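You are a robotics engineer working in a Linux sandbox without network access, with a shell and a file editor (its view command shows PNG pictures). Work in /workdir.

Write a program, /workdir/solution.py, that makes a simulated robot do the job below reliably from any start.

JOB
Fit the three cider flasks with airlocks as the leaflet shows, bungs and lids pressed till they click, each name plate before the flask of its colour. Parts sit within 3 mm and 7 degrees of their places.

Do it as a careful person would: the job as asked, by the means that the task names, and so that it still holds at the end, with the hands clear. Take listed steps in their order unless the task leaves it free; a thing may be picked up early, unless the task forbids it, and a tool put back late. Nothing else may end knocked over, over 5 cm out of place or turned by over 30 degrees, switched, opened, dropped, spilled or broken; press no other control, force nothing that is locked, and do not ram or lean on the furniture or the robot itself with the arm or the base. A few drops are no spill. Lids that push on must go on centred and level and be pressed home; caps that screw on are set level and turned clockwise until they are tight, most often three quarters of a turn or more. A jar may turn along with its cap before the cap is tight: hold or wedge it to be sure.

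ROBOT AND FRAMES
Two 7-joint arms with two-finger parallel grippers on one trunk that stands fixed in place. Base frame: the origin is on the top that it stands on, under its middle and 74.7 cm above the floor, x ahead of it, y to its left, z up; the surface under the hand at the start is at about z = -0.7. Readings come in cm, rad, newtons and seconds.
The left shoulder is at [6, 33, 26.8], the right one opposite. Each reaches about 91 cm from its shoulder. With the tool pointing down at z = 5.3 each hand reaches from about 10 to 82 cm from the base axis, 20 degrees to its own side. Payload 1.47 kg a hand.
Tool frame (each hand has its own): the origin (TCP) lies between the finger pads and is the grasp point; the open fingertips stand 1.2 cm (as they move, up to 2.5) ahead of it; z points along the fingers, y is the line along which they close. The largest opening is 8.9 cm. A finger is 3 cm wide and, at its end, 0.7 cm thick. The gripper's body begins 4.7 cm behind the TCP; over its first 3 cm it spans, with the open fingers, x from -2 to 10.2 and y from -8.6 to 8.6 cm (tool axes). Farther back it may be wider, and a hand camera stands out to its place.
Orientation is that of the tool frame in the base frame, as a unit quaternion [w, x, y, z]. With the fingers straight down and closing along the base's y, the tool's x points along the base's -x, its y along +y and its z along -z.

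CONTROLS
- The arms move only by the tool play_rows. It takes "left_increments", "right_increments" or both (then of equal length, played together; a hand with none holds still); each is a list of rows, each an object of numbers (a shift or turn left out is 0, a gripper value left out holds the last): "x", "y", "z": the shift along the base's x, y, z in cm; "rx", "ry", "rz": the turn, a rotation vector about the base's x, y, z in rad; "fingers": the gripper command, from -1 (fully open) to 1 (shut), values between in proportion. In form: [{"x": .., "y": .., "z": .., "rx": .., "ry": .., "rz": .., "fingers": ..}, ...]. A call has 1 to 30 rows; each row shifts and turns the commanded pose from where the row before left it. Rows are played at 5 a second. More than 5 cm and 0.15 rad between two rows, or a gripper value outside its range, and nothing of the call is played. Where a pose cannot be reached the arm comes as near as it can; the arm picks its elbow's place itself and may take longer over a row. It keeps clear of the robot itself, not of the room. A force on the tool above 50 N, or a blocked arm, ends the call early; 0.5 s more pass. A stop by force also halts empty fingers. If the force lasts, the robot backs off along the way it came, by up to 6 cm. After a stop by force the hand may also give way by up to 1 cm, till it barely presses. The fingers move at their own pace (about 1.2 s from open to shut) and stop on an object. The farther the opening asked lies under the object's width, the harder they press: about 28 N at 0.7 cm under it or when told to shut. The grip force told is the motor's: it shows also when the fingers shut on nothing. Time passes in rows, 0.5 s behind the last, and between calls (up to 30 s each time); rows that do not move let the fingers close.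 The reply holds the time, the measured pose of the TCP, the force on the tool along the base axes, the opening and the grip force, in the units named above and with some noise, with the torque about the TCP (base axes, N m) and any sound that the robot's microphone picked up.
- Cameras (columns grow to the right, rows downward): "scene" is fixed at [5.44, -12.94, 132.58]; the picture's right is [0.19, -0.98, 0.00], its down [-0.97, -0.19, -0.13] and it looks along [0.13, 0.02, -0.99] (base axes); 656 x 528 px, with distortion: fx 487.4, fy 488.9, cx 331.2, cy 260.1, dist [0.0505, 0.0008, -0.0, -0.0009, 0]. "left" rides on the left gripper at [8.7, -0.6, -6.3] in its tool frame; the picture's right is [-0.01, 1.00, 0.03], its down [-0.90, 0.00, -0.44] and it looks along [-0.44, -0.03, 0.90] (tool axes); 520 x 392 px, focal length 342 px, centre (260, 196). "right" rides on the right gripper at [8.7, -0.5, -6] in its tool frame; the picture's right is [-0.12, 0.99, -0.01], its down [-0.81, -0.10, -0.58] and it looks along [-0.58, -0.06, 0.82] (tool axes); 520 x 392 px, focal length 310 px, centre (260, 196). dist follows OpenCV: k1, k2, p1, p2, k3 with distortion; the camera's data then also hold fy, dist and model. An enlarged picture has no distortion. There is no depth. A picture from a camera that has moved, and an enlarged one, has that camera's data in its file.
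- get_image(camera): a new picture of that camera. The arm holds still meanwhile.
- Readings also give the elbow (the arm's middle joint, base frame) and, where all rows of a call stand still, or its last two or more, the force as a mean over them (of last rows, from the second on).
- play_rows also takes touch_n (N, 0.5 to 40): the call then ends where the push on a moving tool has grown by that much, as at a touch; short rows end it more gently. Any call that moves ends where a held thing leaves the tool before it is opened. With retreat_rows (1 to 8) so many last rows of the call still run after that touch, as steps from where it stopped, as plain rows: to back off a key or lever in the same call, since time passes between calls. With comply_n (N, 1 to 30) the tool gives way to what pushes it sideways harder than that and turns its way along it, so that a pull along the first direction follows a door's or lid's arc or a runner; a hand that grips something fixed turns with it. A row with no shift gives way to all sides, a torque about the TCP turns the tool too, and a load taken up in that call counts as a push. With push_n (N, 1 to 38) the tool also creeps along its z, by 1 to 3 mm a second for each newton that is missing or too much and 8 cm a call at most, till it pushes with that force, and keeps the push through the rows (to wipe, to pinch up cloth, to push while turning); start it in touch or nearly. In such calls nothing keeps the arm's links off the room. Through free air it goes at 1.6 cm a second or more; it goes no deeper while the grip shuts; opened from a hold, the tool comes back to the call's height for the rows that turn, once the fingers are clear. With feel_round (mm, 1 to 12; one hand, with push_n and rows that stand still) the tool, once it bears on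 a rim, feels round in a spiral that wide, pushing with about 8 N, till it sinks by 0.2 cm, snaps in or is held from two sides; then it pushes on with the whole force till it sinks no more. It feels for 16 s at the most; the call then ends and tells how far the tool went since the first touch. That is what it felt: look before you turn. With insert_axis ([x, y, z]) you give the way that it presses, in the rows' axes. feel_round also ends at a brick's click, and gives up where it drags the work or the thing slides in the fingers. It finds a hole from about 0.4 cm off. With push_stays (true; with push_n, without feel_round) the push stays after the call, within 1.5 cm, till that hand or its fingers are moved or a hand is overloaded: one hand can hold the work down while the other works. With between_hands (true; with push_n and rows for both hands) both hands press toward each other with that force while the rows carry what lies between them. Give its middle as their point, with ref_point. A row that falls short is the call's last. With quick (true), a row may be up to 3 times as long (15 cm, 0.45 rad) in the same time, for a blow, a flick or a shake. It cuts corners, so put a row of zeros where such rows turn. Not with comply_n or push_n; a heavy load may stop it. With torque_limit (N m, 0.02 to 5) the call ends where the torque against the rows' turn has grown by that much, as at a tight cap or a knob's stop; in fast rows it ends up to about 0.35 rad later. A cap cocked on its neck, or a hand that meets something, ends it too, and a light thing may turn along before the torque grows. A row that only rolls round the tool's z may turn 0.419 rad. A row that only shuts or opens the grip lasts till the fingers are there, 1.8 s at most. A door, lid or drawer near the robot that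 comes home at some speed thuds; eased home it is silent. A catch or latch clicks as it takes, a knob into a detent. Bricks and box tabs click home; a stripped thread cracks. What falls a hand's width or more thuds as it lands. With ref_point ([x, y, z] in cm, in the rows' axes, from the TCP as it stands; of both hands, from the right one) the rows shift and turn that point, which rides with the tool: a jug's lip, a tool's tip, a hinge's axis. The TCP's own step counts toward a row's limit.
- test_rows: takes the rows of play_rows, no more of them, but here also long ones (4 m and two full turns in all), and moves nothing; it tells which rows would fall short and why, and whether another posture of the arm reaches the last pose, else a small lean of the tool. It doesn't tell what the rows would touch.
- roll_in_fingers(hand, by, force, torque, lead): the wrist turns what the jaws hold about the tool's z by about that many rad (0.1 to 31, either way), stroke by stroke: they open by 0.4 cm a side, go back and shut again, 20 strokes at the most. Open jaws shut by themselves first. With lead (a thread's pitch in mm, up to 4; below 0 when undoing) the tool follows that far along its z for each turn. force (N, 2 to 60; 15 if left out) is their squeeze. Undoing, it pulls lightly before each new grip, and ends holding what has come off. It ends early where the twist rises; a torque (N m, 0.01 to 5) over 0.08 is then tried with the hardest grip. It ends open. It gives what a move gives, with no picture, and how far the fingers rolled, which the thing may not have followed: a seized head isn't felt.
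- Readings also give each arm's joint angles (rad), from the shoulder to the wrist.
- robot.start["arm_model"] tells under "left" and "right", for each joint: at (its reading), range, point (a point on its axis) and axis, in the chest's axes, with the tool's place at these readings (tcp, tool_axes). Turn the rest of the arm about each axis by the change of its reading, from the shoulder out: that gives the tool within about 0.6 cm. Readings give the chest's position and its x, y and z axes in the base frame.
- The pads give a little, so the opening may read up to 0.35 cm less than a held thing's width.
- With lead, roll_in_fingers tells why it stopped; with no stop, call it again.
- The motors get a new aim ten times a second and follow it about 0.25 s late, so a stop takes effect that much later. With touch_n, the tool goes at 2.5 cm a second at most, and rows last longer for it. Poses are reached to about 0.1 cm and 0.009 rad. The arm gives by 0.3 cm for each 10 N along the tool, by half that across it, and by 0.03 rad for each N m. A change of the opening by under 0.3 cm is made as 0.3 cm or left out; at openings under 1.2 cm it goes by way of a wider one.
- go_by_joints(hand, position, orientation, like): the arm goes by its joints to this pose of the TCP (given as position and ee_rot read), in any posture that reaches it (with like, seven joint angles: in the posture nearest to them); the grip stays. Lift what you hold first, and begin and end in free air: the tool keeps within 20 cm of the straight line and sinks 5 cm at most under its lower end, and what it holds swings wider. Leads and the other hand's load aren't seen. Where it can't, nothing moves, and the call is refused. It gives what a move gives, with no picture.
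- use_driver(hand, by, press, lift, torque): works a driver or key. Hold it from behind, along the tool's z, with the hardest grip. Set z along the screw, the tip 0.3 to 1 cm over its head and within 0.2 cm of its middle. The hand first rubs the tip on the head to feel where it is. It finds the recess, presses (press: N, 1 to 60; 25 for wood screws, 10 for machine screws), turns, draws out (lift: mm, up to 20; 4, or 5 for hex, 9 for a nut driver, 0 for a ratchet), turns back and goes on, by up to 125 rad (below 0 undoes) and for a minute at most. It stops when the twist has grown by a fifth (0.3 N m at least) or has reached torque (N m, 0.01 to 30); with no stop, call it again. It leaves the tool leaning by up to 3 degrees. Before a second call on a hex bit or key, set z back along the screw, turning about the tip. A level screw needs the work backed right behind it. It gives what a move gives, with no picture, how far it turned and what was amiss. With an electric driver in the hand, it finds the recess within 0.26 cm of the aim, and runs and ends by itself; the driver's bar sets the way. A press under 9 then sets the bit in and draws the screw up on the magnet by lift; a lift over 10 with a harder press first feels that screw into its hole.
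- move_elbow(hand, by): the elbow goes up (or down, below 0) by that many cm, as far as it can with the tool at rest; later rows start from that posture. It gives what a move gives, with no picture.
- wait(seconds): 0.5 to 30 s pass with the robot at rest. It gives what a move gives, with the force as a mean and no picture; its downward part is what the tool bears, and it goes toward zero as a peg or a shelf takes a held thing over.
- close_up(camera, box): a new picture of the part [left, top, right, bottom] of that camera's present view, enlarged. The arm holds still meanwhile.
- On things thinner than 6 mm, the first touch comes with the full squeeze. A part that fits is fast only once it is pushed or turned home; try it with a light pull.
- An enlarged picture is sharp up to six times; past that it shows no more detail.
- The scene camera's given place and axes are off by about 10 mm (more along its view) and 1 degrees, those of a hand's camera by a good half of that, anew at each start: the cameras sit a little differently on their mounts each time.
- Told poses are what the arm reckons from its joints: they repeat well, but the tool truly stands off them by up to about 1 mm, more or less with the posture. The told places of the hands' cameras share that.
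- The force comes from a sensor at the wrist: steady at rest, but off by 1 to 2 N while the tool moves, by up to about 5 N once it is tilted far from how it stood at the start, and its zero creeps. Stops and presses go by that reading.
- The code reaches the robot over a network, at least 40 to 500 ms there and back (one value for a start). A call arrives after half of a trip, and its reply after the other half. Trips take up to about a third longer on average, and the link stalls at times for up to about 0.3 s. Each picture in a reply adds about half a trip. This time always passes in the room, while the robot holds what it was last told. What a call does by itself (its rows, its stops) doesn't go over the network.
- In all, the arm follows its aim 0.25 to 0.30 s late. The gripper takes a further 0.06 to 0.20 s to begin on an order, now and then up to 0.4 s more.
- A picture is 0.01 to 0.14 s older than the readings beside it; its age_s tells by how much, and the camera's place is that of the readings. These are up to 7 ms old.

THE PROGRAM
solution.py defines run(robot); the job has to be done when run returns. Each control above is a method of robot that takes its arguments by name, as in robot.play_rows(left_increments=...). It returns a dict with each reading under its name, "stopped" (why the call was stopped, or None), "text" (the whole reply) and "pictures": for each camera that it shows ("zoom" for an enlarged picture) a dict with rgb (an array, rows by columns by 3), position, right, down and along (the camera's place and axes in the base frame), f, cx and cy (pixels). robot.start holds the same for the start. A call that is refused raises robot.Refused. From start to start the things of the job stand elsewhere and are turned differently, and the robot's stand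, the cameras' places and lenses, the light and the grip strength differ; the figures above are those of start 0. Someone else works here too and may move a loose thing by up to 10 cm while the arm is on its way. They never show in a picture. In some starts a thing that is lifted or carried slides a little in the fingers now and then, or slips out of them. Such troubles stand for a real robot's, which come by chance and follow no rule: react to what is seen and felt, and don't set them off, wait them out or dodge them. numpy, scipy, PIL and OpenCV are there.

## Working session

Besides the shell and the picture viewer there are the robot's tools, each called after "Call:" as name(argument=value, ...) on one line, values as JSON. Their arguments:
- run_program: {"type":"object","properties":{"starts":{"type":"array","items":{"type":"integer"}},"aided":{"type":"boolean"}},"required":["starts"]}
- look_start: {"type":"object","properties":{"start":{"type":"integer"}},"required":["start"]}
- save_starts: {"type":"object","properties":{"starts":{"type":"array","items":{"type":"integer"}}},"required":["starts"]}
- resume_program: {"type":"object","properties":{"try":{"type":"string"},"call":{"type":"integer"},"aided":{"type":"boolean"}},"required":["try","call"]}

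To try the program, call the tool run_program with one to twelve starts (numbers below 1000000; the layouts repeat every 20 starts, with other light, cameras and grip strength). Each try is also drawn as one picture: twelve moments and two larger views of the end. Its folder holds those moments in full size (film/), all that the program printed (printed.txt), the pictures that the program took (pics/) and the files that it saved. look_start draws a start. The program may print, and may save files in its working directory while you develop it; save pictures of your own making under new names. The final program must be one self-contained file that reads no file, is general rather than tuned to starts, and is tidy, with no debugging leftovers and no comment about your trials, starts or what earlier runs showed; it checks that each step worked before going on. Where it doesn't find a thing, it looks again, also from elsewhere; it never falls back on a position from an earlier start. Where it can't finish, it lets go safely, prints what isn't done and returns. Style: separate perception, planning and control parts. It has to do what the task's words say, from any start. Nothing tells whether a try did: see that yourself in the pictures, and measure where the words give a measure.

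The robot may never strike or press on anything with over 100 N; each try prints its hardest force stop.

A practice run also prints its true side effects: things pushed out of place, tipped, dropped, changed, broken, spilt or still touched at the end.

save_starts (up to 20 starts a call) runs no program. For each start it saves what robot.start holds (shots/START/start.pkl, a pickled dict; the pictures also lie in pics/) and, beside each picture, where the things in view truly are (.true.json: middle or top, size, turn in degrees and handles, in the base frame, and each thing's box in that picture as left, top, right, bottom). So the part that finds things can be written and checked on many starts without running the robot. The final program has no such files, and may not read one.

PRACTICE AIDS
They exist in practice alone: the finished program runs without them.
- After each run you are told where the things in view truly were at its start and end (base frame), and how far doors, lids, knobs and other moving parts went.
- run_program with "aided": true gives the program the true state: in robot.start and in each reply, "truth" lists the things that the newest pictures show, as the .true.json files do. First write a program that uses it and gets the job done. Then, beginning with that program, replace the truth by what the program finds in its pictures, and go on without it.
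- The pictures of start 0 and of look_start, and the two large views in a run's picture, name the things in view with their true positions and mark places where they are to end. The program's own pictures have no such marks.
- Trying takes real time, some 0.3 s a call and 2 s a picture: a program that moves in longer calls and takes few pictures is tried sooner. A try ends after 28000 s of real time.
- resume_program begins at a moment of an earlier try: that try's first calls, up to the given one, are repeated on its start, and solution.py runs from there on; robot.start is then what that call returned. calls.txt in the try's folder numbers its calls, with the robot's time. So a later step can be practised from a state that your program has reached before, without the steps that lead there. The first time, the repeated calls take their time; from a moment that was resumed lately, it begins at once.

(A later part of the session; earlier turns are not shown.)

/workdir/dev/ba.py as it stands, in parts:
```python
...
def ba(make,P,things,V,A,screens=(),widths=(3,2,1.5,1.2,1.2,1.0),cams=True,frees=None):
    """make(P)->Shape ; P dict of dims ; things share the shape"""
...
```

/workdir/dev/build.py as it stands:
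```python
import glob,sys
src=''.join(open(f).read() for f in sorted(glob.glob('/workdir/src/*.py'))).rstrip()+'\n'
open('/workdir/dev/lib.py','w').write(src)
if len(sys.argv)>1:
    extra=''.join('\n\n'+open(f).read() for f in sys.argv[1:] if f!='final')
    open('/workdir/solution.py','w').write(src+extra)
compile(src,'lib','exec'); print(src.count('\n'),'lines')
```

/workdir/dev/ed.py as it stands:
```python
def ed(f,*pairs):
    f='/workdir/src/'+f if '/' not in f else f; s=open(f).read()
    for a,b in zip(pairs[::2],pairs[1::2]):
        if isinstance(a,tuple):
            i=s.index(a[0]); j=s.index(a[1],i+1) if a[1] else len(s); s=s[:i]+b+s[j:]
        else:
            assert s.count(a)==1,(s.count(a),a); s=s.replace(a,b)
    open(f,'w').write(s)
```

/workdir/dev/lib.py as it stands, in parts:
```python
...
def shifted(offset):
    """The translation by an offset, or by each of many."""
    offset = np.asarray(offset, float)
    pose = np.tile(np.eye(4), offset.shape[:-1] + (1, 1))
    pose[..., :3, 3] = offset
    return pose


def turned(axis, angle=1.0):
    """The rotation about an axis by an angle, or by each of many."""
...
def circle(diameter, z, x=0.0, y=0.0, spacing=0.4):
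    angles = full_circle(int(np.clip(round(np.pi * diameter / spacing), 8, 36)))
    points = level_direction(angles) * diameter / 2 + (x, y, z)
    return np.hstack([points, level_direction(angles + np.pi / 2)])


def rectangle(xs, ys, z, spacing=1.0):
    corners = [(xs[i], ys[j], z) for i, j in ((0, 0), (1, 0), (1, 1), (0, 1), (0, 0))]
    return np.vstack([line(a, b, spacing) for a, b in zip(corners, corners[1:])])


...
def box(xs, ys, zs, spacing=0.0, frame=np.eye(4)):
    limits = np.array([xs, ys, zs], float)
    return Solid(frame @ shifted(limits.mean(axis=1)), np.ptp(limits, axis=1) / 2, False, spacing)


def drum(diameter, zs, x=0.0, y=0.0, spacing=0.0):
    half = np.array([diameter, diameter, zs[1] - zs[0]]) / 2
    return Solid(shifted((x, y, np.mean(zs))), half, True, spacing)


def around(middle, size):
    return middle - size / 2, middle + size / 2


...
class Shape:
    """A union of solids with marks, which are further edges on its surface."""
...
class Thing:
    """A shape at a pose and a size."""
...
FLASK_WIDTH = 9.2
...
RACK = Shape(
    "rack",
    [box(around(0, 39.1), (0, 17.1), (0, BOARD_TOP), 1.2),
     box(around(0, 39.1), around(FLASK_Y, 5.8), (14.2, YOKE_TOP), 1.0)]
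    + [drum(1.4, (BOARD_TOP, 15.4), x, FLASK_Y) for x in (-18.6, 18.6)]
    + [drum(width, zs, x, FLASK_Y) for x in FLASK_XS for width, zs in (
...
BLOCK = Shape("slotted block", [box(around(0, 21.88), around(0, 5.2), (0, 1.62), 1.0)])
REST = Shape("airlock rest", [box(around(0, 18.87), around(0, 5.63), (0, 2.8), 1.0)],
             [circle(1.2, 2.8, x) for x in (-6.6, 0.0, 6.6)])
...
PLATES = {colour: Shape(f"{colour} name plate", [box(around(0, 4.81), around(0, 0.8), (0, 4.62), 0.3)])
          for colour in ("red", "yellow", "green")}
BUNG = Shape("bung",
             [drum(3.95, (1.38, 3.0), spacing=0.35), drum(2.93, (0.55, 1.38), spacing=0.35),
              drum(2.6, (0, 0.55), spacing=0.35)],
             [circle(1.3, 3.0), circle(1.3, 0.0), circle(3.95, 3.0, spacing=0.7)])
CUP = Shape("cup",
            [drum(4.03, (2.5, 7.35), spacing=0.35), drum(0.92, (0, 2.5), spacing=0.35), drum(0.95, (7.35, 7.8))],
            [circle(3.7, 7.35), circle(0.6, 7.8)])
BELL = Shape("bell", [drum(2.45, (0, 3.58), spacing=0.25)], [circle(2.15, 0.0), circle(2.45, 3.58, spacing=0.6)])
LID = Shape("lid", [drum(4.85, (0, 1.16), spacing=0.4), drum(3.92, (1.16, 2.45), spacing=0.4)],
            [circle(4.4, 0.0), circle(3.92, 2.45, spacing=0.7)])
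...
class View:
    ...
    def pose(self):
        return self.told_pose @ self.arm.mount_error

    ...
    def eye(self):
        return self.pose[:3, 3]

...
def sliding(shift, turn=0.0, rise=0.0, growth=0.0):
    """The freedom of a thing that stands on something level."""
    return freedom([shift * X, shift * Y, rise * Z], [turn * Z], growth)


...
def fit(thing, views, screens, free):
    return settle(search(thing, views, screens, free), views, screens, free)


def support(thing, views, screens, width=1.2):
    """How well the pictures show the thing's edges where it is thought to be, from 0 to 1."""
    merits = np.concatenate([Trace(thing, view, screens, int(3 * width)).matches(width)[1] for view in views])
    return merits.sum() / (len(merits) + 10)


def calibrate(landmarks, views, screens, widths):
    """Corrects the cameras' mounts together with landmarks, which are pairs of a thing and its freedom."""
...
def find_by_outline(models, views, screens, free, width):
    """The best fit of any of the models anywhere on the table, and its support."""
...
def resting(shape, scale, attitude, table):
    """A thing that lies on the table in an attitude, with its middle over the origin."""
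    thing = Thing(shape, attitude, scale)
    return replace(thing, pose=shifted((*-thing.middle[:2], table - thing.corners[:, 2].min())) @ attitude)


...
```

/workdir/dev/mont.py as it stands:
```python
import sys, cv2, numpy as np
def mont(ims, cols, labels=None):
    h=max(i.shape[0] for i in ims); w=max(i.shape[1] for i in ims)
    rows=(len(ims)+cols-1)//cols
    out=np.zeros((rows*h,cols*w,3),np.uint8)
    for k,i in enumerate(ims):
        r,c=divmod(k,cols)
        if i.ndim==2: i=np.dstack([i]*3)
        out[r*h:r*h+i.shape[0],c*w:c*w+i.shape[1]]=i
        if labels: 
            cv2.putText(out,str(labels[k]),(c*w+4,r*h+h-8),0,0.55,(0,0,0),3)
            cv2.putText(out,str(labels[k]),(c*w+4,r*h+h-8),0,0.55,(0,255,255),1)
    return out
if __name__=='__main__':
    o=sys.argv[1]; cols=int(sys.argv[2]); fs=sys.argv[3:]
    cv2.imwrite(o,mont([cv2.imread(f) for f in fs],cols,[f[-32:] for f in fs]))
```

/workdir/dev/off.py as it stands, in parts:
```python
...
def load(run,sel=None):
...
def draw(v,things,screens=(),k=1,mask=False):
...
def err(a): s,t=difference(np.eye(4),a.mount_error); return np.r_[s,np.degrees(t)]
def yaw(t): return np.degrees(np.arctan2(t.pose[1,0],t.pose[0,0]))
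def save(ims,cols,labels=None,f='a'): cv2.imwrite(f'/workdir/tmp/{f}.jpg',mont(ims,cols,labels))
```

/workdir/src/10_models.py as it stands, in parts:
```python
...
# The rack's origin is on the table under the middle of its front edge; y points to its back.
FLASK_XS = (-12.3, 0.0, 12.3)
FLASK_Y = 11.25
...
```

```bash
cd /workdir && cat >> dev/off.py <<'E'
NAMES={'airlock cup':CUP,'airlock bell':BELL,'rubber bung':BUNG,'airlock lid':LID,'red name plate':PLATES['red'],'yellow name plate':PLATES['yellow'],'green name plate':PLATES['green'],'slotted block':BLOCK,'airlock rest':REST}
SCALES={0:1.065,1:.923,2:.981,3:.959,4:1.013,5:1.032,6:.933,7:.928,8:.959,9:1.076,10:.928,11:1.004,12:.946,13:1.047,14:1.0,15:1.043,16:1.0,17:.975,18:.969,19:1.004}
def true_things(T,s):
    out=[]
    for t in T:
        if t['name'] in NAMES and t['tilt']<3:
            out.append(Thing(NAMES[t['name']],shifted((*t['centre'][:2],t['foot_top_z'][0]))@turned(Z,np.radians(t['yaw'])),s))
    return out
E
cat > tmp/t2.py <<'E'
import sys; sys.path.insert(0,'/workdir/dev')
from ba import *
def make(bl,bw,bt,yl,yw,fy,y1,sx,sl,sw,sy,nt,nd,ni,nx,ny):
    XS=(-sx,0,sx); NX=(-nx,0,nx)
    return Shape("rack",[box(around(0, bl), (0, bw), (0, bt), 1.2), box(around(0, yl), around(fy, yw), (y1-.9, y1), 1.0)]
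    + [drum(1.4, (bt, 15.4), x, fy) for x in (-bl/2+1, bl/2-1)]
    + [drum(width, zs, x, fy) for x in NX for width, zs in ((FLASK_WIDTH, (bt, 9.5)), (8.4, (9.5, 11.0)), (6.8, (11.0, 12.5)))]
    + [drum(nd,(nt-.6,nt),x,ny) for x in NX]+[drum(nd-.4,(12,nt),x,ny) for x in NX]
    + [box(around(x, 2.3), around(y, 2.3), (0, 0.3)) for x in (-20.7, 20.7) for y in (6.0, 12.9)],
    [rectangle(around(x, sl), around(sy, sw), bt, 0.4) for x in XS]+[circle(d,nt,x,ny) for x in NX for d in (nd,ni)])
ims=[]
for run,sel,s in(('runs/011_start74',None,1.0),('runs/009_start18',range(6),.969)):
    A,V,T=load(run,sel); TT=[t for t in true_things(T,s)]
    W=[v for v in V if v.focal<400]
    fr=sliding(1.2,0.05,0.3,0.04); r,_=find_by_outline([resting(RACK,1,np.eye(4),-.5)],W[:6],(),fr,3.0)
    calibrate([(r,fr)],W,(),(6,4,3,2,1.5,1.2,1.2)); print(r.pose[:3,3],yaw(r),r.scale,support(r,V,()),[err(a) for a in A.values()])
    for t in TT:
        f=fit(t,W,[r]+TT,sliding(.5,.03,.2,.03)); print(t.shape.name,t.pose[:3,3],f.pose[:3,3]-t.pose[:3,3],round(f.scale,3),round(support(f,W,[r]+TT),2))
    calibrate([(t,sliding(.03,.01,.03,.005)) for t in TT],W,[r]+TT,(3,2,1.5,1.2,1.2)); print([err(a) for a in A.values()])
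    P=dict(bl=39.1,bw=17.1,bt=1.6,yl=39.1,yw=5.8,fy=11.25,y1=15,sx=12.3,sl=5.,sw=1.03,sy=1.65,nt=17.5,nd=4.3,ni=3.0,nx=12.3,ny=11.25)
    P={k:v*r.scale for k,v in P.items()}; r.scale=1
    ba(make,P,[r],W,A,frees=[sliding(1,.05,.3)],cams=False); print(r.pose[:3,3],yaw(r),[err(a) for a in A.values()],support(r,V,()))
    if sel is None: ims+=[draw(V[i],[r],k=1.5) for i in (6,14,18,20)]
save(ims,2)
E
python tmp/t2.py
```

```text
[ 27.67 -28.27  -0.44] -81.88923687776504 1.029854885802692 0.4798219939070439 [array([ 0.33, -0.47, -0.6 , -0.09,  0.02,  0.42]), array([ 0.25, -0.52,  0.59, -0.15, -0.5 ,  0.11])]
cup [45.5  8.3 -0.5] [-0.45 -0.25  0.48] 1.0 0.56
bell [39.4  3.2 -0.5] [-0.5  -0.31  0.24] 0.981 0.53
red name plate [ 45.9 -54.1   0.1] [-0.38 -0.25  0.25] 1.006 0.51
cup [44.4 27.1 -0.5] [-0.33 -0.4   0.37] 0.996 0.54
bell [ 52.8 -35.3  -0.5] [-0.29 -0.27 -0.12] 0.985 0.51
cup [19.1 17.  -0.5] [-0.4  -0.34 -0.06] 0.978 0.46
bell [ 50.1 -22.5  -0.5] [-0.43 -0.26 -0.01] 0.989 0.5
green name plate [ 47.2 -61.8   0.1] [-0.18 -0.46  0.19] 0.952 0.57
bung [ 32.3 -62.4  -0.5] [-0.26 -0.64 -0.5 ] 1.047 0.47
lid [41.4 17.3 -0.5] [-0.2  -0.34 -0.02] 0.991 0.54
bung [ 65.4 -40.3  -0.5] [-0.16 -0.38 -0.32] 1.033 0.35
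lid [47.6 -0.9 -0.5] [-0.37 -0.25  0.19] 0.979 0.6
bung [ 10.8 -15.3  -0.5] [-0.52 -0.2   0.06] 1.027 0.45
lid [ 54.2 -46.4  -0.5] [-0.16 -0.42 -0.34] 1.001 0.54
yellow name plate [ 48.5 -69.6   0.1] [-0.24 -0.25  0.09] 1.033 0.59
slotted block [ 47.2 -61.8  -0.5] [-0.27 -0.01  0.24] 0.966 0.53
[array([-0.02, -0.36, -0.68,  0.01,  0.06, -0.05]), array([-0.42, -0.81,  0.86,  0.07, -0.02,  0.34])]
rms 0.54 bl=40.208(0.030) bw=17.205(0.040) bt=1.549(0.075) yl=40.213(0.034) yw=6.022(0.013) fy=11.677(0.012) y1=15.121(0.071) sx=12.582(0.017) sl=4.914(0.028) sw=0.872(0.010) sy=1.787(0.011) nt=17.833(0.068) nd=4.096(0.011) ni=3.309(0.012) nx=12.607(0.007) ny=11.371(0.012)
[ 28.03 -27.98  -0.52] -82.10081971031805 [array([-0.02, -0.36, -0.68,  0.01,  0.06, -0.05]), array([-0.42, -0.81,  0.86,  0.07, -0.02,  0.34])] 0.6522310736516811
[ 26.94 -24.11  -0.44] -82.15239863509557 0.9815135791512493 0.5499112405829251 [array([0., 0., 0., 0., 0., 0.]), array([ 0.04, -0.02, -0.12, -0.11,  0.03,  0.35])]
cup [47.9 -5.1 -0.3] [-0.25 -0.11 -0.08] 0.996 0.59
bell [16.4 -6.4 -0.3] [ 0.04 -0.17  0.17] 0.92 0.7
cup [37.8  8.  -0.3] [-0.14 -0.02 -0.06] 1.004 0.36
bell [35.3 21.1 -0.3] [0. 0. 0.] 0.969 0.0
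yellow name plate [ 30.1 -53.5   0.2] [-0.11  0.32  0.03] 0.969 0.5
cup [49.1 19.3 -0.3] [-0.11 -0.09 -0.15] 0.989 0.43
bell [12.6  7.6 -0.3] [-0.07 -0.17  0.  ] 0.928 0.67
green name plate [ 35.7 -58.5   0.2] [ 0.54 -0.14  0.04] 0.984 0.35
bung [ 51.5 -29.7  -0.3] [-0.2   0.04 -0.12] 0.987 0.61
lid [43.2 16.1 -0.3] [-0.09 -0.32  0.06] 0.904 0.61
bung [ 58.1 -41.7  -0.3] [-0.22  0.07 -0.2 ] 0.991 0.57
bung [ 49.7 -73.7  -0.3] [-0.13  0.39 -0.13] 0.964 0.56
lid [54.5 -7.9 -0.3] [-0.22 -0.03 -0.21] 0.943 0.67
lid [ 57.1 -53.3  -0.3] [-0.26  0.24 -0.05] 0.927 0.64
airlock rest [28.9 11.5 -0.3] [-0.05 -0.25  0.01] 0.958 0.42
slotted block [ 35.7 -58.5  -0.3] [-0.13  0.27 -0.01] 0.949 0.49
[array([0., 0., 0., 0., 0., 0.]), array([-0.01, -0.12, -0.48, -0.21,  0.09,  0.38])]
rms 0.47 bl=38.732(0.041) bw=16.945(0.054) bt=1.681(0.153) yl=38.648(0.043) yw=5.751(0.020) fy=11.231(0.017) y1=14.777(0.152) sx=12.110(0.023) sl=4.645(0.035) sw=0.738(0.013) sy=1.689(0.014) nt=16.998(0.151) nd=4.082(0.017) ni=3.068(0.015) nx=12.090(0.011) ny=11.228(0.016)
[ 26.85 -24.11  -0.47] -82.17347444129489 [array([0., 0., 0., 0., 0., 0.]), array([-0.01, -0.12, -0.48, -0.21,  0.09,  0.38])] 0.6093458212345193
```

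View /workdir/tmp/a.jpg

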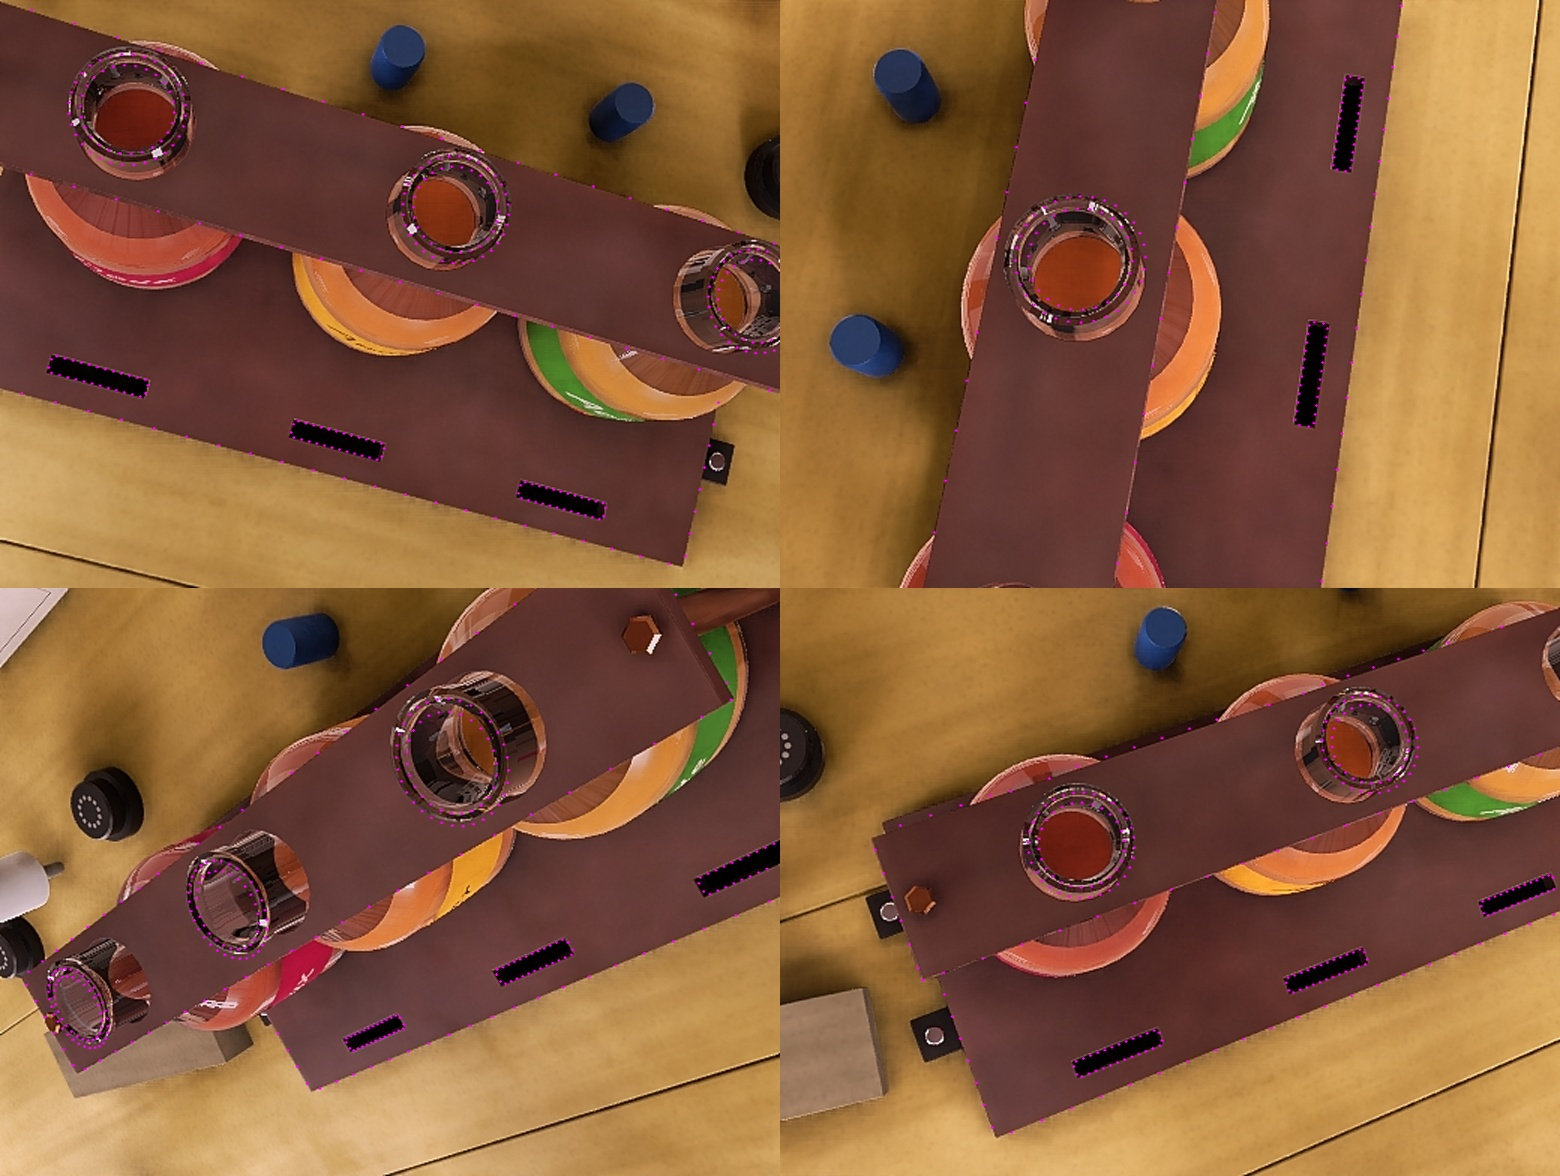

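```bash
cd /workdir && cat > tmp/t2.py <<'E'
import sys; sys.path.insert(0,'/workdir/dev')
from ba import *
def make(bl,bw,bt,yw,fy,y1,y0,sx,sl,sw,sy,nt,nd,nb):
    XS=(-sx,0,sx)
    return Shape("rack",[box(around(0, bl), (0, bw), (0, bt), 1.2), box(around(0, bl), around(fy, yw), (y0, y1), 1.0)]
    + [drum(1.4, (bt, 15.4), x, fy) for x in (-bl/2+1, bl/2-1)]
    + [drum(width, zs, x, fy) for x in XS for width, zs in ((10, (bt, 9.5)), (9, (9.5, 11.0)), (7, (11.0, 12.5)))]
    + [drum(nd,(nt-.5,nt),x,fy) for x in XS]+[drum(nb,(12,nt),x,fy) for x in XS]
    + [box(around(x, 2.3), around(y, 2.3), (0, 0.3)) for x in (-21.15, 21.15) for y in (6.0, 12.9)],
    [rectangle(around(x, sl), around(sy, sw), bt, 0.4) for x in XS]+[circle(d,nt,x,fy) for x in XS for d in (nd,)])
ims=[]
for run,sel,s in(('runs/011_start74',None,1.005),('runs/009_start18',range(6),.967)):
    A,V,T=load(run,sel); TT=[t for t in true_things(T,s)]
    W=[v for v in V if v.focal<400]
    P=dict(bl=40,bw=17.4,bt=1.6,yw=6,fy=11.6,y1=15.1,y0=14.3,sx=12.5,sl=4.9,sw=.87,sy=1.77,nt=17.8,nd=4.5,nb=4.2)
    fr=sliding(1.2,0.05,0.3,0.04); r,_=find_by_outline([resting(make(**P),1,np.eye(4),-.5)],W[:6],(),fr,3.0)
    calibrate([(r,fr)],W,(),(6,4,3,2,1.5,1.2,1.2)); print(r.pose[:3,3],yaw(r),r.scale,support(r,V,()),[err(a) for a in A.values()])
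    calibrate([(r,fr)]+[(t,sliding(.03,.01,.03,.005)) for t in TT],W,[r]+TT,(3,2,1.5,1.2,1.2)); print(r.pose[:3,3],yaw(r),r.scale,[err(a) for a in A.values()])
    ba(make,P,[r],V,A,frees=[sliding(1,.05,.1)],cams=False); print(r.pose[:3,3],yaw(r),[err(a) for a in A.values()],support(r,V,()))
    for so in r.shape.solids: so.spacing=so.spacing or .5
    if sel is None: ims+=[draw(V[i],[r],k=1.5) for i in (6,16,18,20)]
    else: ims+=[draw(V[i],[r],k=1.5) for i in (0,3)]
save(ims,2)
E
python tmp/t2.py
```

```text
[ 27.58 -28.41  -0.66] -81.85047743781412 1.0142780908292583 0.4641227702552513 [array([ 0.26, -0.65, -0.51, -0.2 ,  0.06,  0.48]), array([ 0.21, -0.5 ,  0.28, -0.1 , -0.42,  0.07])]
[ 28.03 -28.01  -0.67] -82.12349741380133 1.002778611438811 [array([ 0.23, -0.72, -0.68, -0.29, -0.12, -0.08]), array([-0.34, -0.73,  0.85,  0.13, -0.09,  0.35])]
rms 0.57 bl=40.109(0.015) bw=17.092(0.024) bt=1.552(0.047) yw=6.014(0.008) fy=11.615(0.006) y1=15.077(0.048) y0=14.183(0.055) sx=12.537(0.004) sl=4.920(0.014) sw=0.900(0.005) sy=1.783(0.006) nt=17.588(0.045) nd=4.264(0.005) nb=4.200(0.300)
[ 28.01 -27.95  -0.52] -82.09266279817334 [array([ 0.23, -0.72, -0.68, -0.29, -0.12, -0.08]), array([-0.34, -0.73,  0.85,  0.13, -0.09,  0.35])] 0.7080158913300683
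[ 26.85 -24.12  -0.37] -82.11258710303176 0.9658264935617558 0.5756648831860894 [array([0., 0., 0., 0., 0., 0.]), array([ 0.02, -0.08, -0.43, -0.18,  0.05,  0.3 ])]
[ 26.84 -24.12  -0.38] -82.1700427699609 0.9674248947623728 [array([0., 0., 0., 0., 0., 0.]), array([ 0.01, -0.12, -0.47, -0.21,  0.07,  0.37])]
rms 0.42 bl=39.989(0.031) bw=17.504(0.055) bt=1.678(0.091) yw=5.950(0.036) fy=11.610(0.016) y1=15.173(0.093) y0=14.240(0.133) sx=12.528(0.014) sl=4.796(0.036) sw=0.762(0.014) sy=1.746(0.014) nt=17.658(0.088) nd=4.278(0.017) nb=4.200(0.300)
[ 26.85 -24.11  -0.4 ] -82.16622203104231 [array([0., 0., 0., 0., 0., 0.]), array([ 0.01, -0.12, -0.47, -0.21,  0.07,  0.37])] 0.6332325689544402
```

View /workdir/tmp/a.jpg

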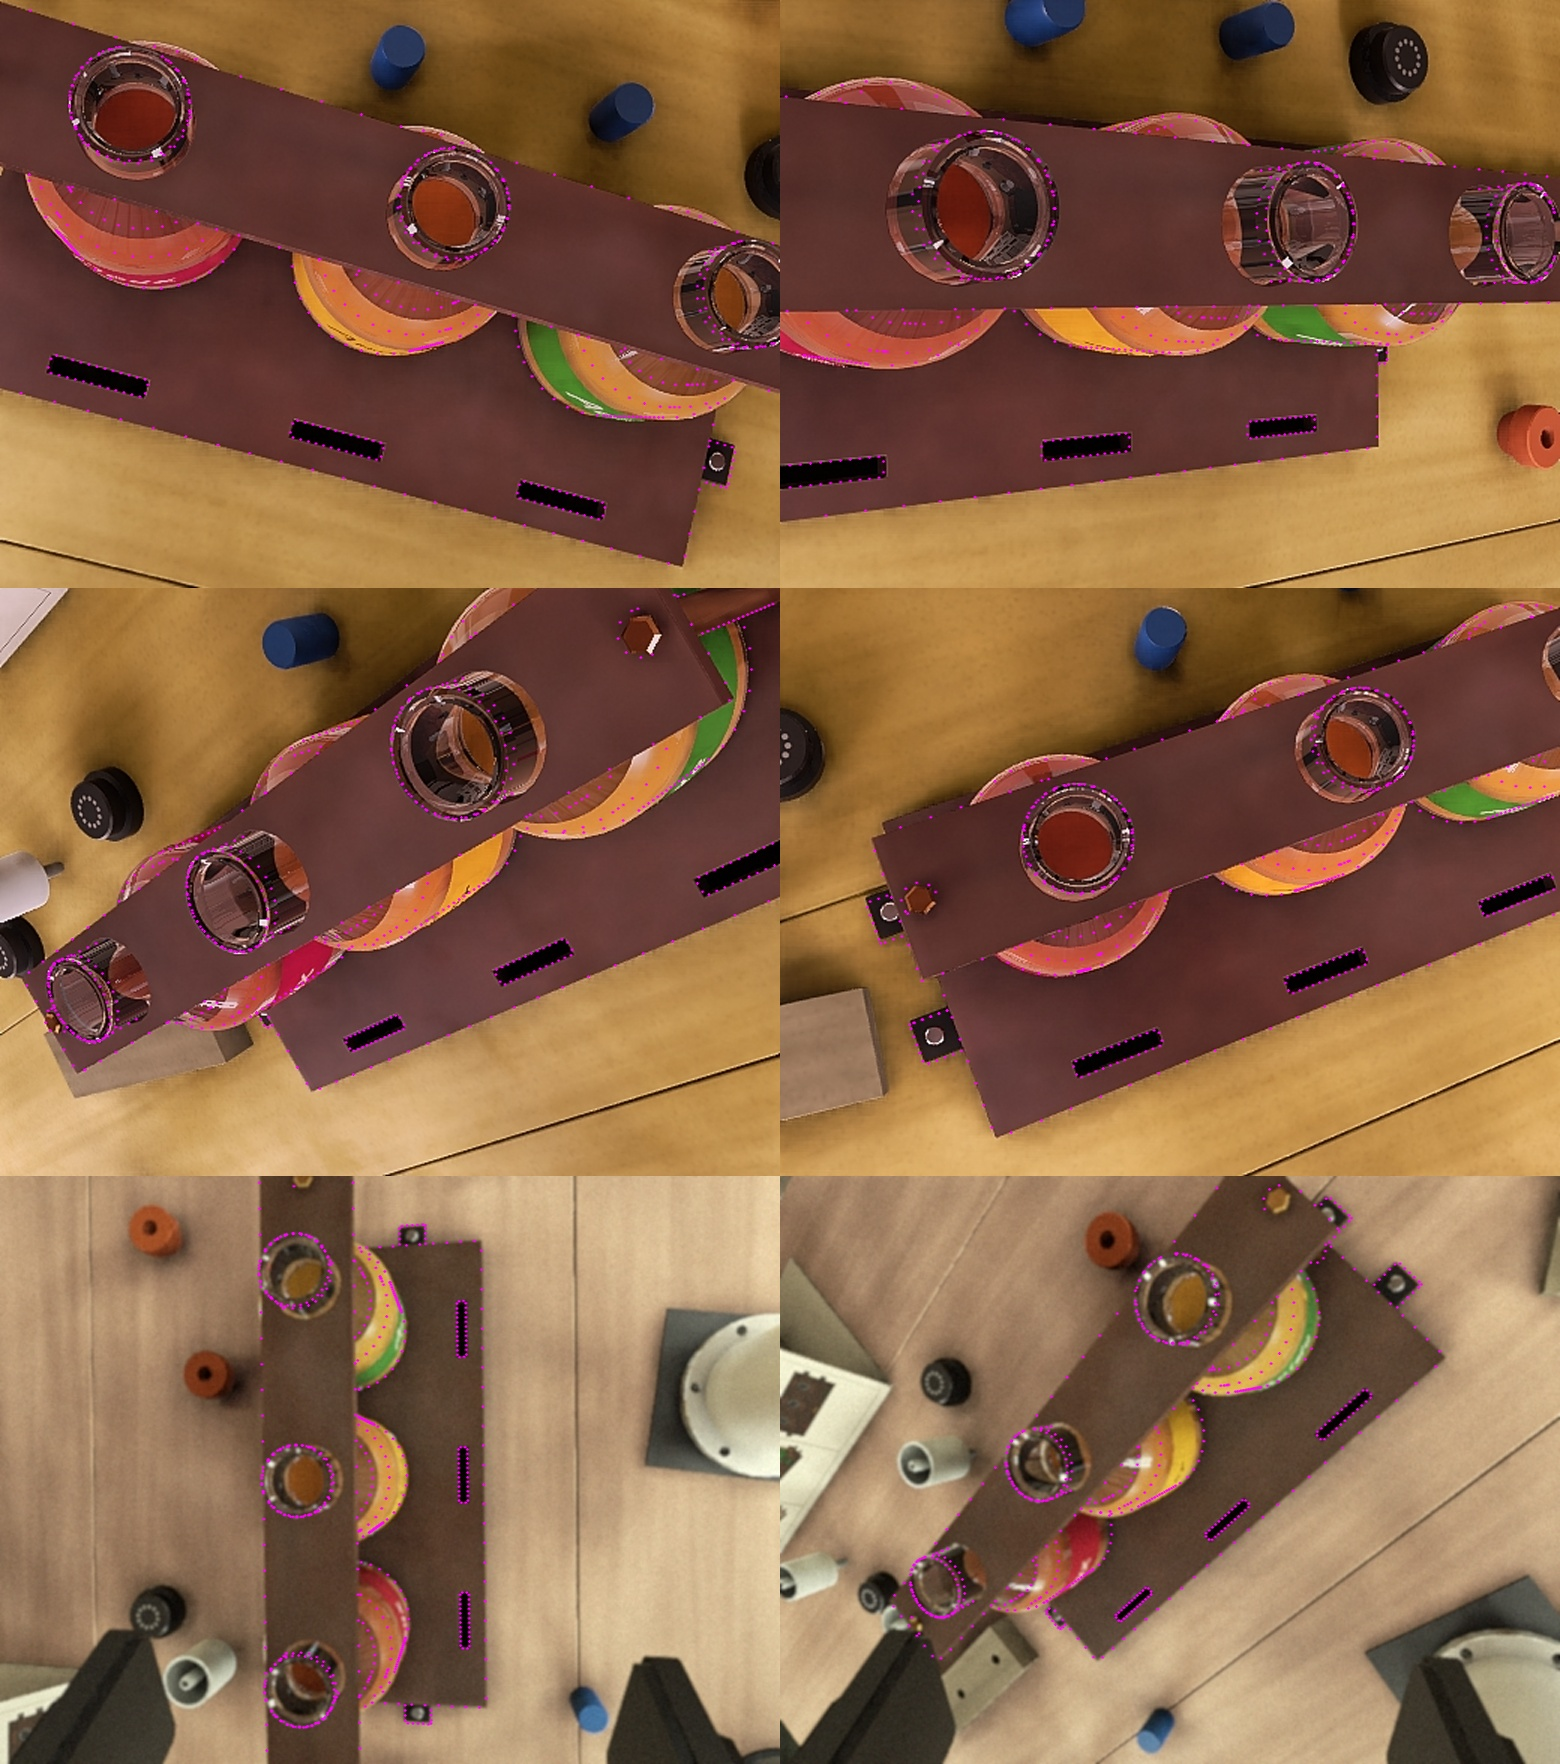

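```bash
cd /workdir && PYTHONPATH=dev python - <<'E'
from ed import ed
ed('10_models.py',('FLASK_XS = ','BLOCK = '),'''FLASK_XS = (-12.5, 0.0, 12.5)
FLASK_Y = 11.6
FLASK_WIDTH = 10.2
SLOT_Y = 1.77
SLOT_FLOOR = 0.6
BOARD_TOP = 1.6
YOKE_TOP = 15.1
NECK_TOP = 17.7
LABEL_HEIGHT = 5.0

RACK = Shape(
    "rack",
    [box(around(0, 40.0), (0, 17.5), (0, BOARD_TOP), 1.2),
     box(around(0, 40.0), around(FLASK_Y, 6.0), (14.25, YOKE_TOP), 1.0)]
    + [drum(1.3, (BOARD_TOP, 15.6), x, FLASK_Y) for x in (-19.0, 19.0)]
    + [drum(width, zs, x, FLASK_Y) for x in FLASK_XS for width, zs in (
        (FLASK_WIDTH, (BOARD_TOP, 10.0)), (9.2, (10.0, 11.5)), (7.2, (11.5, 13.0)), (4.3, (13.0, NECK_TOP)))]
    + [box(around(x, 2.3), around(y, 2.3), (0, 0.3)) for x in (-21.15, 21.15) for y in (6.0, 12.9)],
    [rectangle(around(x, 4.9), around(SLOT_Y, 0.9), BOARD_TOP, 0.4) for x in FLASK_XS]
    + [circle(4.3, NECK_TOP, x, FLASK_Y, 1.0) for x in FLASK_XS])

''')
E
python dev/build.py; cat > tmp/t2.py <<'E'
import sys; sys.path.insert(0,'/workdir/dev')
from off import *
for run,sel,s in(('runs/011_start74',None,1.005),):
    A,V,T=load(run,sel); TT=[t for t in true_things(T,s)]
    W=[v for v in V if v.focal<400]
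    for v in W: print(v.arm.side,v.eye,v.pose[:3,2],v.pose[:3,1])
    fr=sliding(1.2,0.05,0.3,0.04); r,_=find_by_outline([resting(RACK,1,np.eye(4),-.5)],W[:6],(),fr,3.0)
    for w in (8,8,6,6,4,4,3,3,2,2,1.5,1.5,1.2,1.2,1.2,1.2):
        calibrate([(r,fr)],W,(),(w,)); print(w,r.pose[:3,3],round(yaw(r),2),round(r.scale,3),round(support(r,W,()),3),[err(a) for a in A.values()])
    print([round(support(r,[v],()),2) for v in W])
E
python tmp/t2.py
```

```text
939 lines
left [41.96 12.23 67.73] [-0.2   0.07 -0.98] [-0.85  0.49  0.21]
right [ 43.7  -14.6   68.25] [-0.21 -0.04 -0.98] [-0.9  -0.37  0.21]
left [16.88 -7.09 67.69] [-0.09  0.19 -0.98] [-0.25  0.95  0.21]
left [42.03 53.78 67.64] [-0.16 -0.14 -0.98] [-0.85 -0.48  0.21]
right [27.1   3.23 68.23] [-0.15 -0.15 -0.98] [-0.54 -0.81  0.21]
right [ 28.37 -21.63  55.44] [ 0.16 -0.11 -0.98] [-0.91 -0.41 -0.1 ]
right [ 15.27 -30.11  44.79] [ 0.5   0.07 -0.87] [-0.13  0.99 -0.  ]
right [ 33.48 -35.23  49.57] [ 0.06  0.19 -0.98] [ 0.21 -0.96 -0.18]
right [ 42.83 -22.28  49.54] [-0.16 -0.12 -0.98] [ 0.8   0.57 -0.2 ]
right [ 33.48 -19.28  49.56] [ 0.06 -0.19 -0.98] [-0.3   0.93 -0.2 ]
right [32.5  -1.56 45.25] [ 0.08 -0.57 -0.82] [-0.99 -0.14 -0.  ]
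right [ 40.38 -57.75  45.17] [-0.09  0.63 -0.77] [-0.91  0.26  0.32]
right [31.84 -9.62 57.39] [ 0.07 -0.19 -0.98] [-0.97  0.2  -0.1 ]
right [ 34.17 -44.88  57.41] [ 0.06  0.19 -0.98] [-0.74 -0.65 -0.17]
right [ 34.34 -14.91  44.38] [ 0. -0. -1.] [-0.97  0.25 -0.  ]
right [ 37.84 -39.52  44.42] [ 0. -0. -1.] [-0.97 -0.26 -0.  ]
right [ 36.04 -27.18  46.34] [-0. -0. -1.] [-0.25  0.97 -0.  ]
8 [ 27.46 -28.55  -1.1 ] -81.97 1.026 0.468 [array([ 0.55, -0.08, -0.53,  0.1 , -0.38,  0.15]), array([-0.01, -0.26,  0.3 ,  0.09, -0.17,  0.01])]
8 [ 27.64 -28.25  -0.81] -82.04 1.015 0.533 [array([ 0.43, -0.28, -0.52,  0.05, -0.23,  0.23]), array([-0.06, -0.46,  0.47,  0.09, -0.23,  0.12])]
6 [ 27.85 -28.06  -0.67] -82.08 1.009 0.638 [array([ 0.21, -0.52, -0.43, -0.12, -0.05,  0.11]), array([-0.19, -0.62,  0.59,  0.1 , -0.19,  0.23])]
6 [ 27.99 -27.97  -0.62] -82.1 1.006 0.731 [array([ 0.22, -0.57, -0.54, -0.14, -0.1 ,  0.01]), array([-0.3 , -0.72,  0.7 ,  0.13, -0.16,  0.32])]
4 [ 28.03 -27.94  -0.64] -82.11 1.005 0.746 [array([ 0.21, -0.64, -0.54, -0.19, -0.11, -0.06]), array([-0.35, -0.79,  0.82,  0.08, -0.1 ,  0.34])]
4 [ 28.04 -27.94  -0.63] -82.1 1.005 0.749 [array([ 0.13, -0.64, -0.49, -0.18, -0.04, -0.05]), array([-0.39, -0.82,  0.85,  0.05, -0.07,  0.34])]
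3 [ 28.04 -27.94  -0.63] -82.09 1.005 0.752 [array([ 0.13, -0.69, -0.5 , -0.22, -0.05, -0.05]), array([-0.41, -0.81,  0.88,  0.06, -0.04,  0.34])]
3 [ 28.04 -27.94  -0.63] -82.09 1.005 0.752 [array([ 0.1 , -0.7 , -0.49, -0.23, -0.03, -0.05]), array([-0.41, -0.83,  0.88,  0.04, -0.04,  0.34])]
2 [ 28.05 -27.95  -0.63] -82.08 1.005 0.753 [array([ 0.08, -0.71, -0.49, -0.22, -0.01, -0.03]), array([-0.43, -0.83,  0.91,  0.04, -0.02,  0.33])]
2 [ 28.05 -27.95  -0.62] -82.08 1.004 0.753 [array([ 0.08, -0.71, -0.5 , -0.23, -0.01, -0.03]), array([-0.43, -0.83,  0.92,  0.04, -0.01,  0.32])]
1.5 [ 28.05 -27.95  -0.62] -82.08 1.004 0.753 [array([ 0.07, -0.7 , -0.51, -0.21, -0.01, -0.03]), array([-0.43, -0.83,  0.92,  0.04, -0.01,  0.32])]
1.5 [ 28.05 -27.95  -0.62] -82.08 1.004 0.753 [array([ 0.07, -0.7 , -0.51, -0.21, -0.01, -0.03]), array([-0.43, -0.83,  0.92,  0.04, -0.01,  0.32])]
1.2 [ 28.05 -27.95  -0.61] -82.07 1.004 0.754 [array([ 0.08, -0.69, -0.52, -0.21, -0.02, -0.03]), array([-0.43, -0.83,  0.93,  0.03, -0.01,  0.32])]
1.2 [ 28.05 -27.95  -0.61] -82.08 1.005 0.753 [array([ 0.06, -0.67, -0.51, -0.2 , -0.  , -0.03]), array([-0.44, -0.84,  0.92,  0.03, -0.01,  0.32])]
1.2 [ 28.05 -27.95  -0.61] -82.07 1.004 0.754 [array([ 0.08, -0.68, -0.53, -0.2 , -0.02, -0.03]), array([-0.44, -0.84,  0.93,  0.03, -0.01,  0.32])]
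1.2 [ 28.05 -27.95  -0.61] -82.08 1.005 0.753 [array([ 0.06, -0.67, -0.51, -0.2 , -0.  , -0.03]), array([-0.44, -0.84,  0.92,  0.03, -0.01,  0.32])]
[np.float64(0.69), np.float64(0.67), np.float64(0.68), np.float64(0.72), np.float64(0.74), np.float64(0.72), np.float64(0.75), np.float64(0.73), np.float64(0.71), np.float64(0.7), np.float64(0.72), np.float64(0.74), np.float64(0.7), np.float64(0.72), np.float64(0.74), np.float64(0.74), np.float64(0.73)]
```

```bash
cd /workdir
cat dev/lay.py | head -70; python - <<'E'
import pickle
L=pickle.load(open('/workdir/runs/009_start18/log.pkl','rb'))
print(L.keys())
E
head -c 1500 runs/009_start18/calls.txt; grep -n "touch" runs/009_start18/solution.py | head; sed -n 1,30p runs/009_start18/printed.txt | cut -c1-400
```

```text
import json,glob,cv2,numpy as np,sys
sys.path.insert(0,'dev')
from mont import mont
ims=[]
for s in range(20):
    T={}
    for f in glob.glob(f'shots/{s}/pics/*.true.json'):
        for t in json.load(open(f))['things']:
            T[(t['name'],tuple(t.get('centre',t.get('top',[]))))]=t
    im=np.full((400,480,3),255,np.uint8)
    P=lambda x,y:(int(240-y*2.4),int(300-x*2.4))
    for y in (33,-33): cv2.circle(im,P(6,y),15,(0,0,0),1); cv2.circle(im,P(6,y),int(72*2.4),(200,200,200),1)
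    cv2.circle(im,P(0,0),12,(0,0,0),1)
    from collections import Counter
    print(s,dict(Counter(k[0] for k in T)))
    for (n,c),t in T.items():
        col={'airlock cup':(150,150,150),'airlock bell':(255,0,0),'rubber bung':(0,120,255),'airlock lid':(0,0,0),'red name plate':(0,0,255),'yellow name plate':(0,220,220),'green name plate':(0,160,0)}.get(n,(50,100,150))
        a,b=t['size'][:2]; y=np.radians(t['yaw'])
        if 'airlock' in n and 'rest' not in n or 'bung' in n: cv2.circle(im,P(*c[:2]),int(a*1.2),col,-1)
        else:
            pts=[P(c[0]+i*a/2*np.cos(y)-j*b/2*np.sin(y),c[1]+i*a/2*np.sin(y)+j*b/2*np.cos(y)) for i,j in((1,1),(1,-1),(-1,-1),(-1,1))]
            cv2.polylines(im,[np.array(pts)],True,col,1)
        if t['tilt'] or n not in('airlock cup','airlock bell','rubber bung','airlock lid','airlock rest') and 'plate' not in n and 'block' not in n: print('    ',{k:v for k,v in t.items() if k!='box'})
    print('     ',{n[:12]:(t['size'],t['foot_top_z']) for (n,c),t in T.items() if 'yellow' not in n and 'green' not in n})
    ims.append(im)
cv2.imwrite('tmp/lay.png',mont(ims,4,list(range(20))))
dict_keys(['start', 'log'])
1 1.8 s play_rows
2 5.7 s go_by_joints
3 11.9 s go_by_joints
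4 12.3 s get_image
5 16.4 s go_by_joints
6 16.8 s get_image
7 18.7 s go_by_joints
8 19.1 s get_image
9 21.2 s go_by_joints
10 21.6 s get_image
11 24.3 s go_by_joints
12 24.7 s get_image
13 29.7 s go_by_joints
14 30.1 s get_image
15 33.0 s go_by_joints
16 35.4 s go_by_joints
17 37.8 s go_by_joints
18 42.2 s go_by_joints
19 44.8 s go_by_joints
20 46.8 s play_rows
21 47.2 s get_image
22 47.7 s get_image
23 50.9 s go_by_joints
24 52.0 s play_rows
25 52.4 s get_image
26 53.1 s get_image
27 55.1 s play_rows
28 55.5 s get_image
29 56.0 s get_image
30 58.4 s play_rows
31 58.7 s get_image
32 59.3 s get_image
33 61.8 s go_by_joints
34 63.6 s play_rows
35 65.3 s play_rows
36 65.7 s get_image
37 67.8 s play_rows
38 70.2 s play_rows
39 72.5 s play_rows
40 75.0 s go_by_joints
41 75.3 s get_image
42 75.9 s close_up
43 77.8 s play_rows
44 78.2 s close_up
45 80.1 s play_rows
46 80.4 s close_up
47 83.0 s play_rows
48 85.7 s go_by_joints
49 87.9 s play_rows
50 91.4 s play_rows
51 92.9 s play_rows
52 95.3 s play_rows
53 97.2 s go_by_joints
54 98.5 s play_rows
55 100.5 s play_rows
56 100.8 s get_image
57 103.0 s play_rows
58 105.1 s play_rows
59 108.3 s play_rows
60 111.0 s go_by_joints
61 111.4 s get_image
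62 112.0 s close_up
63 115.0 s play_rows
64 115.4 s close_up
65 117.0 s play_rows
66 117.3 s close_up
67 120.8 s play_rows
68 124.8 s go_by_joints
69 127.2 s play_rows
70 130.7 s play_rows
71 132.3 s play_rows
72 134.8 s play_rows
7335:            r=line(e,'right',[0,0,-2.3],0.2,touch_n=3); print(r['right_position'],r['right_force'],r['stopped'])
[ 36.81693129 -23.40345519  16.7       ]
off left [ 0.11  0.43  0.85  2.39 -0.19 -1.6  -0.3 ] [-0.316, -0.597, 1.133, 2.559, -3.046, 1.248, -2.646] None
off right [ 0.14  0.04  0.01  1.55 -0.    1.54 -0.53] [-0.019, 0.047, 0.18, 1.55, -0.012, 1.548, -0.522] None
bung [51.41, -29.75, 3.3] 3.73 10.7 [0.1, 0.2, 0.6] None
[51.59, -29.67, 3.31] [0.1, -0.2, 0.4] stopped in row 12 (right hand): the force on the tool changed by as much as was asked; the commanded pose now lies on the row's line, as far along as the tool got
lid [57.08, -53.31, 2.33] 4.72 21.9 [0.0, -0.3, 0.5] None
[57.13, -53.36, 2.34] [0.1, -0.1, 0.9] stopped in row 12 (right hand): the force on the tool changed by as much as was asked; the commanded pose now lies on the row's line, as far along as the tool got
off right [-0.71 -0.04 -0.    1.93 -0.    1.25  0.02] [-0.511, -0.035, -0.199, 1.93, -0.007, 1.244, 0.023] None
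plate [41.33, -63.52, 4.98] 0.76 28.1 [0.2, 0.0, 0.2] None
[41.35, -63.64, 5.74] [0.2, 0.2, 0.3] stopped in row 9 (right hand): the force on the tool changed by as much as was asked; the commanded pose now lies on the row's line, as far along as the tool got
off left [-0.79  0.43  0.85  2.39 -0.19 -1.6  -0.3 ] [-1.225, -0.602, 1.141, 2.56, -3.037, 1.258, -2.646] None
bell [16.39, -6.45, 4.08] 2.35 21.8 [0.1, 0.0, 0.5] None
off left [ 0.11  0.43  0.85  2.39 -0.19 -1.6  -0.3 ] [2.094, -0.667, -1.182, 2.538, 2.873, 1.147, 2.651] None
off left [ 0.17  0.06  0.17  2.44  0.83 -0.68  0.68] [0.403, 0.063, -0.07, 2.447, 0.813, -0.672, 0.707] None
off left [-0.79  0.43  0.85  2.39 -0.19 -1.6  -0.3 ] [-1.223, -0.607, 1.141, 2.562, -3.033, 1.253, -2.644] None
[16.5, -6.22, 4.06] [0.3, -0.2, 1.0] stopped in row 12 (right hand): the force on the tool changed by as much as was asked; the commanded pose now lies on the row's line, as far along as the tool got
off left [-0.79  0.43  0.85  2.39 -0.19 -1.6  -0.3 ] [-1.225, -0.599, 1.14, 2.56, -3.046, 1.26, -2.644] None
cup [37.81, 7.97, 7.02] 3.89 15.4 [0.1, -0.1, 0.7] None
off left [ 0.11  0.43  0.85  2.39 -0.19 -1.6  -0.3 ] [2.087, -0.661, -1.176, 2.539, 2.878, 1.148, 2.653] None
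off left [-0.79  0.43  0.85  2.39 -0.19 -1.6  -0.3 ] [-1.227, -0.602, 1.143, 2.562, -3.037, 1.26, -2.644] None
[37.81, 8.03, 7.02] [0.3, -0.1, 0.9] stopped in row 12 (right hand): the force on the tool changed by as much as was asked; the commanded pose now lies on the row's line, as far along as the tool got
```

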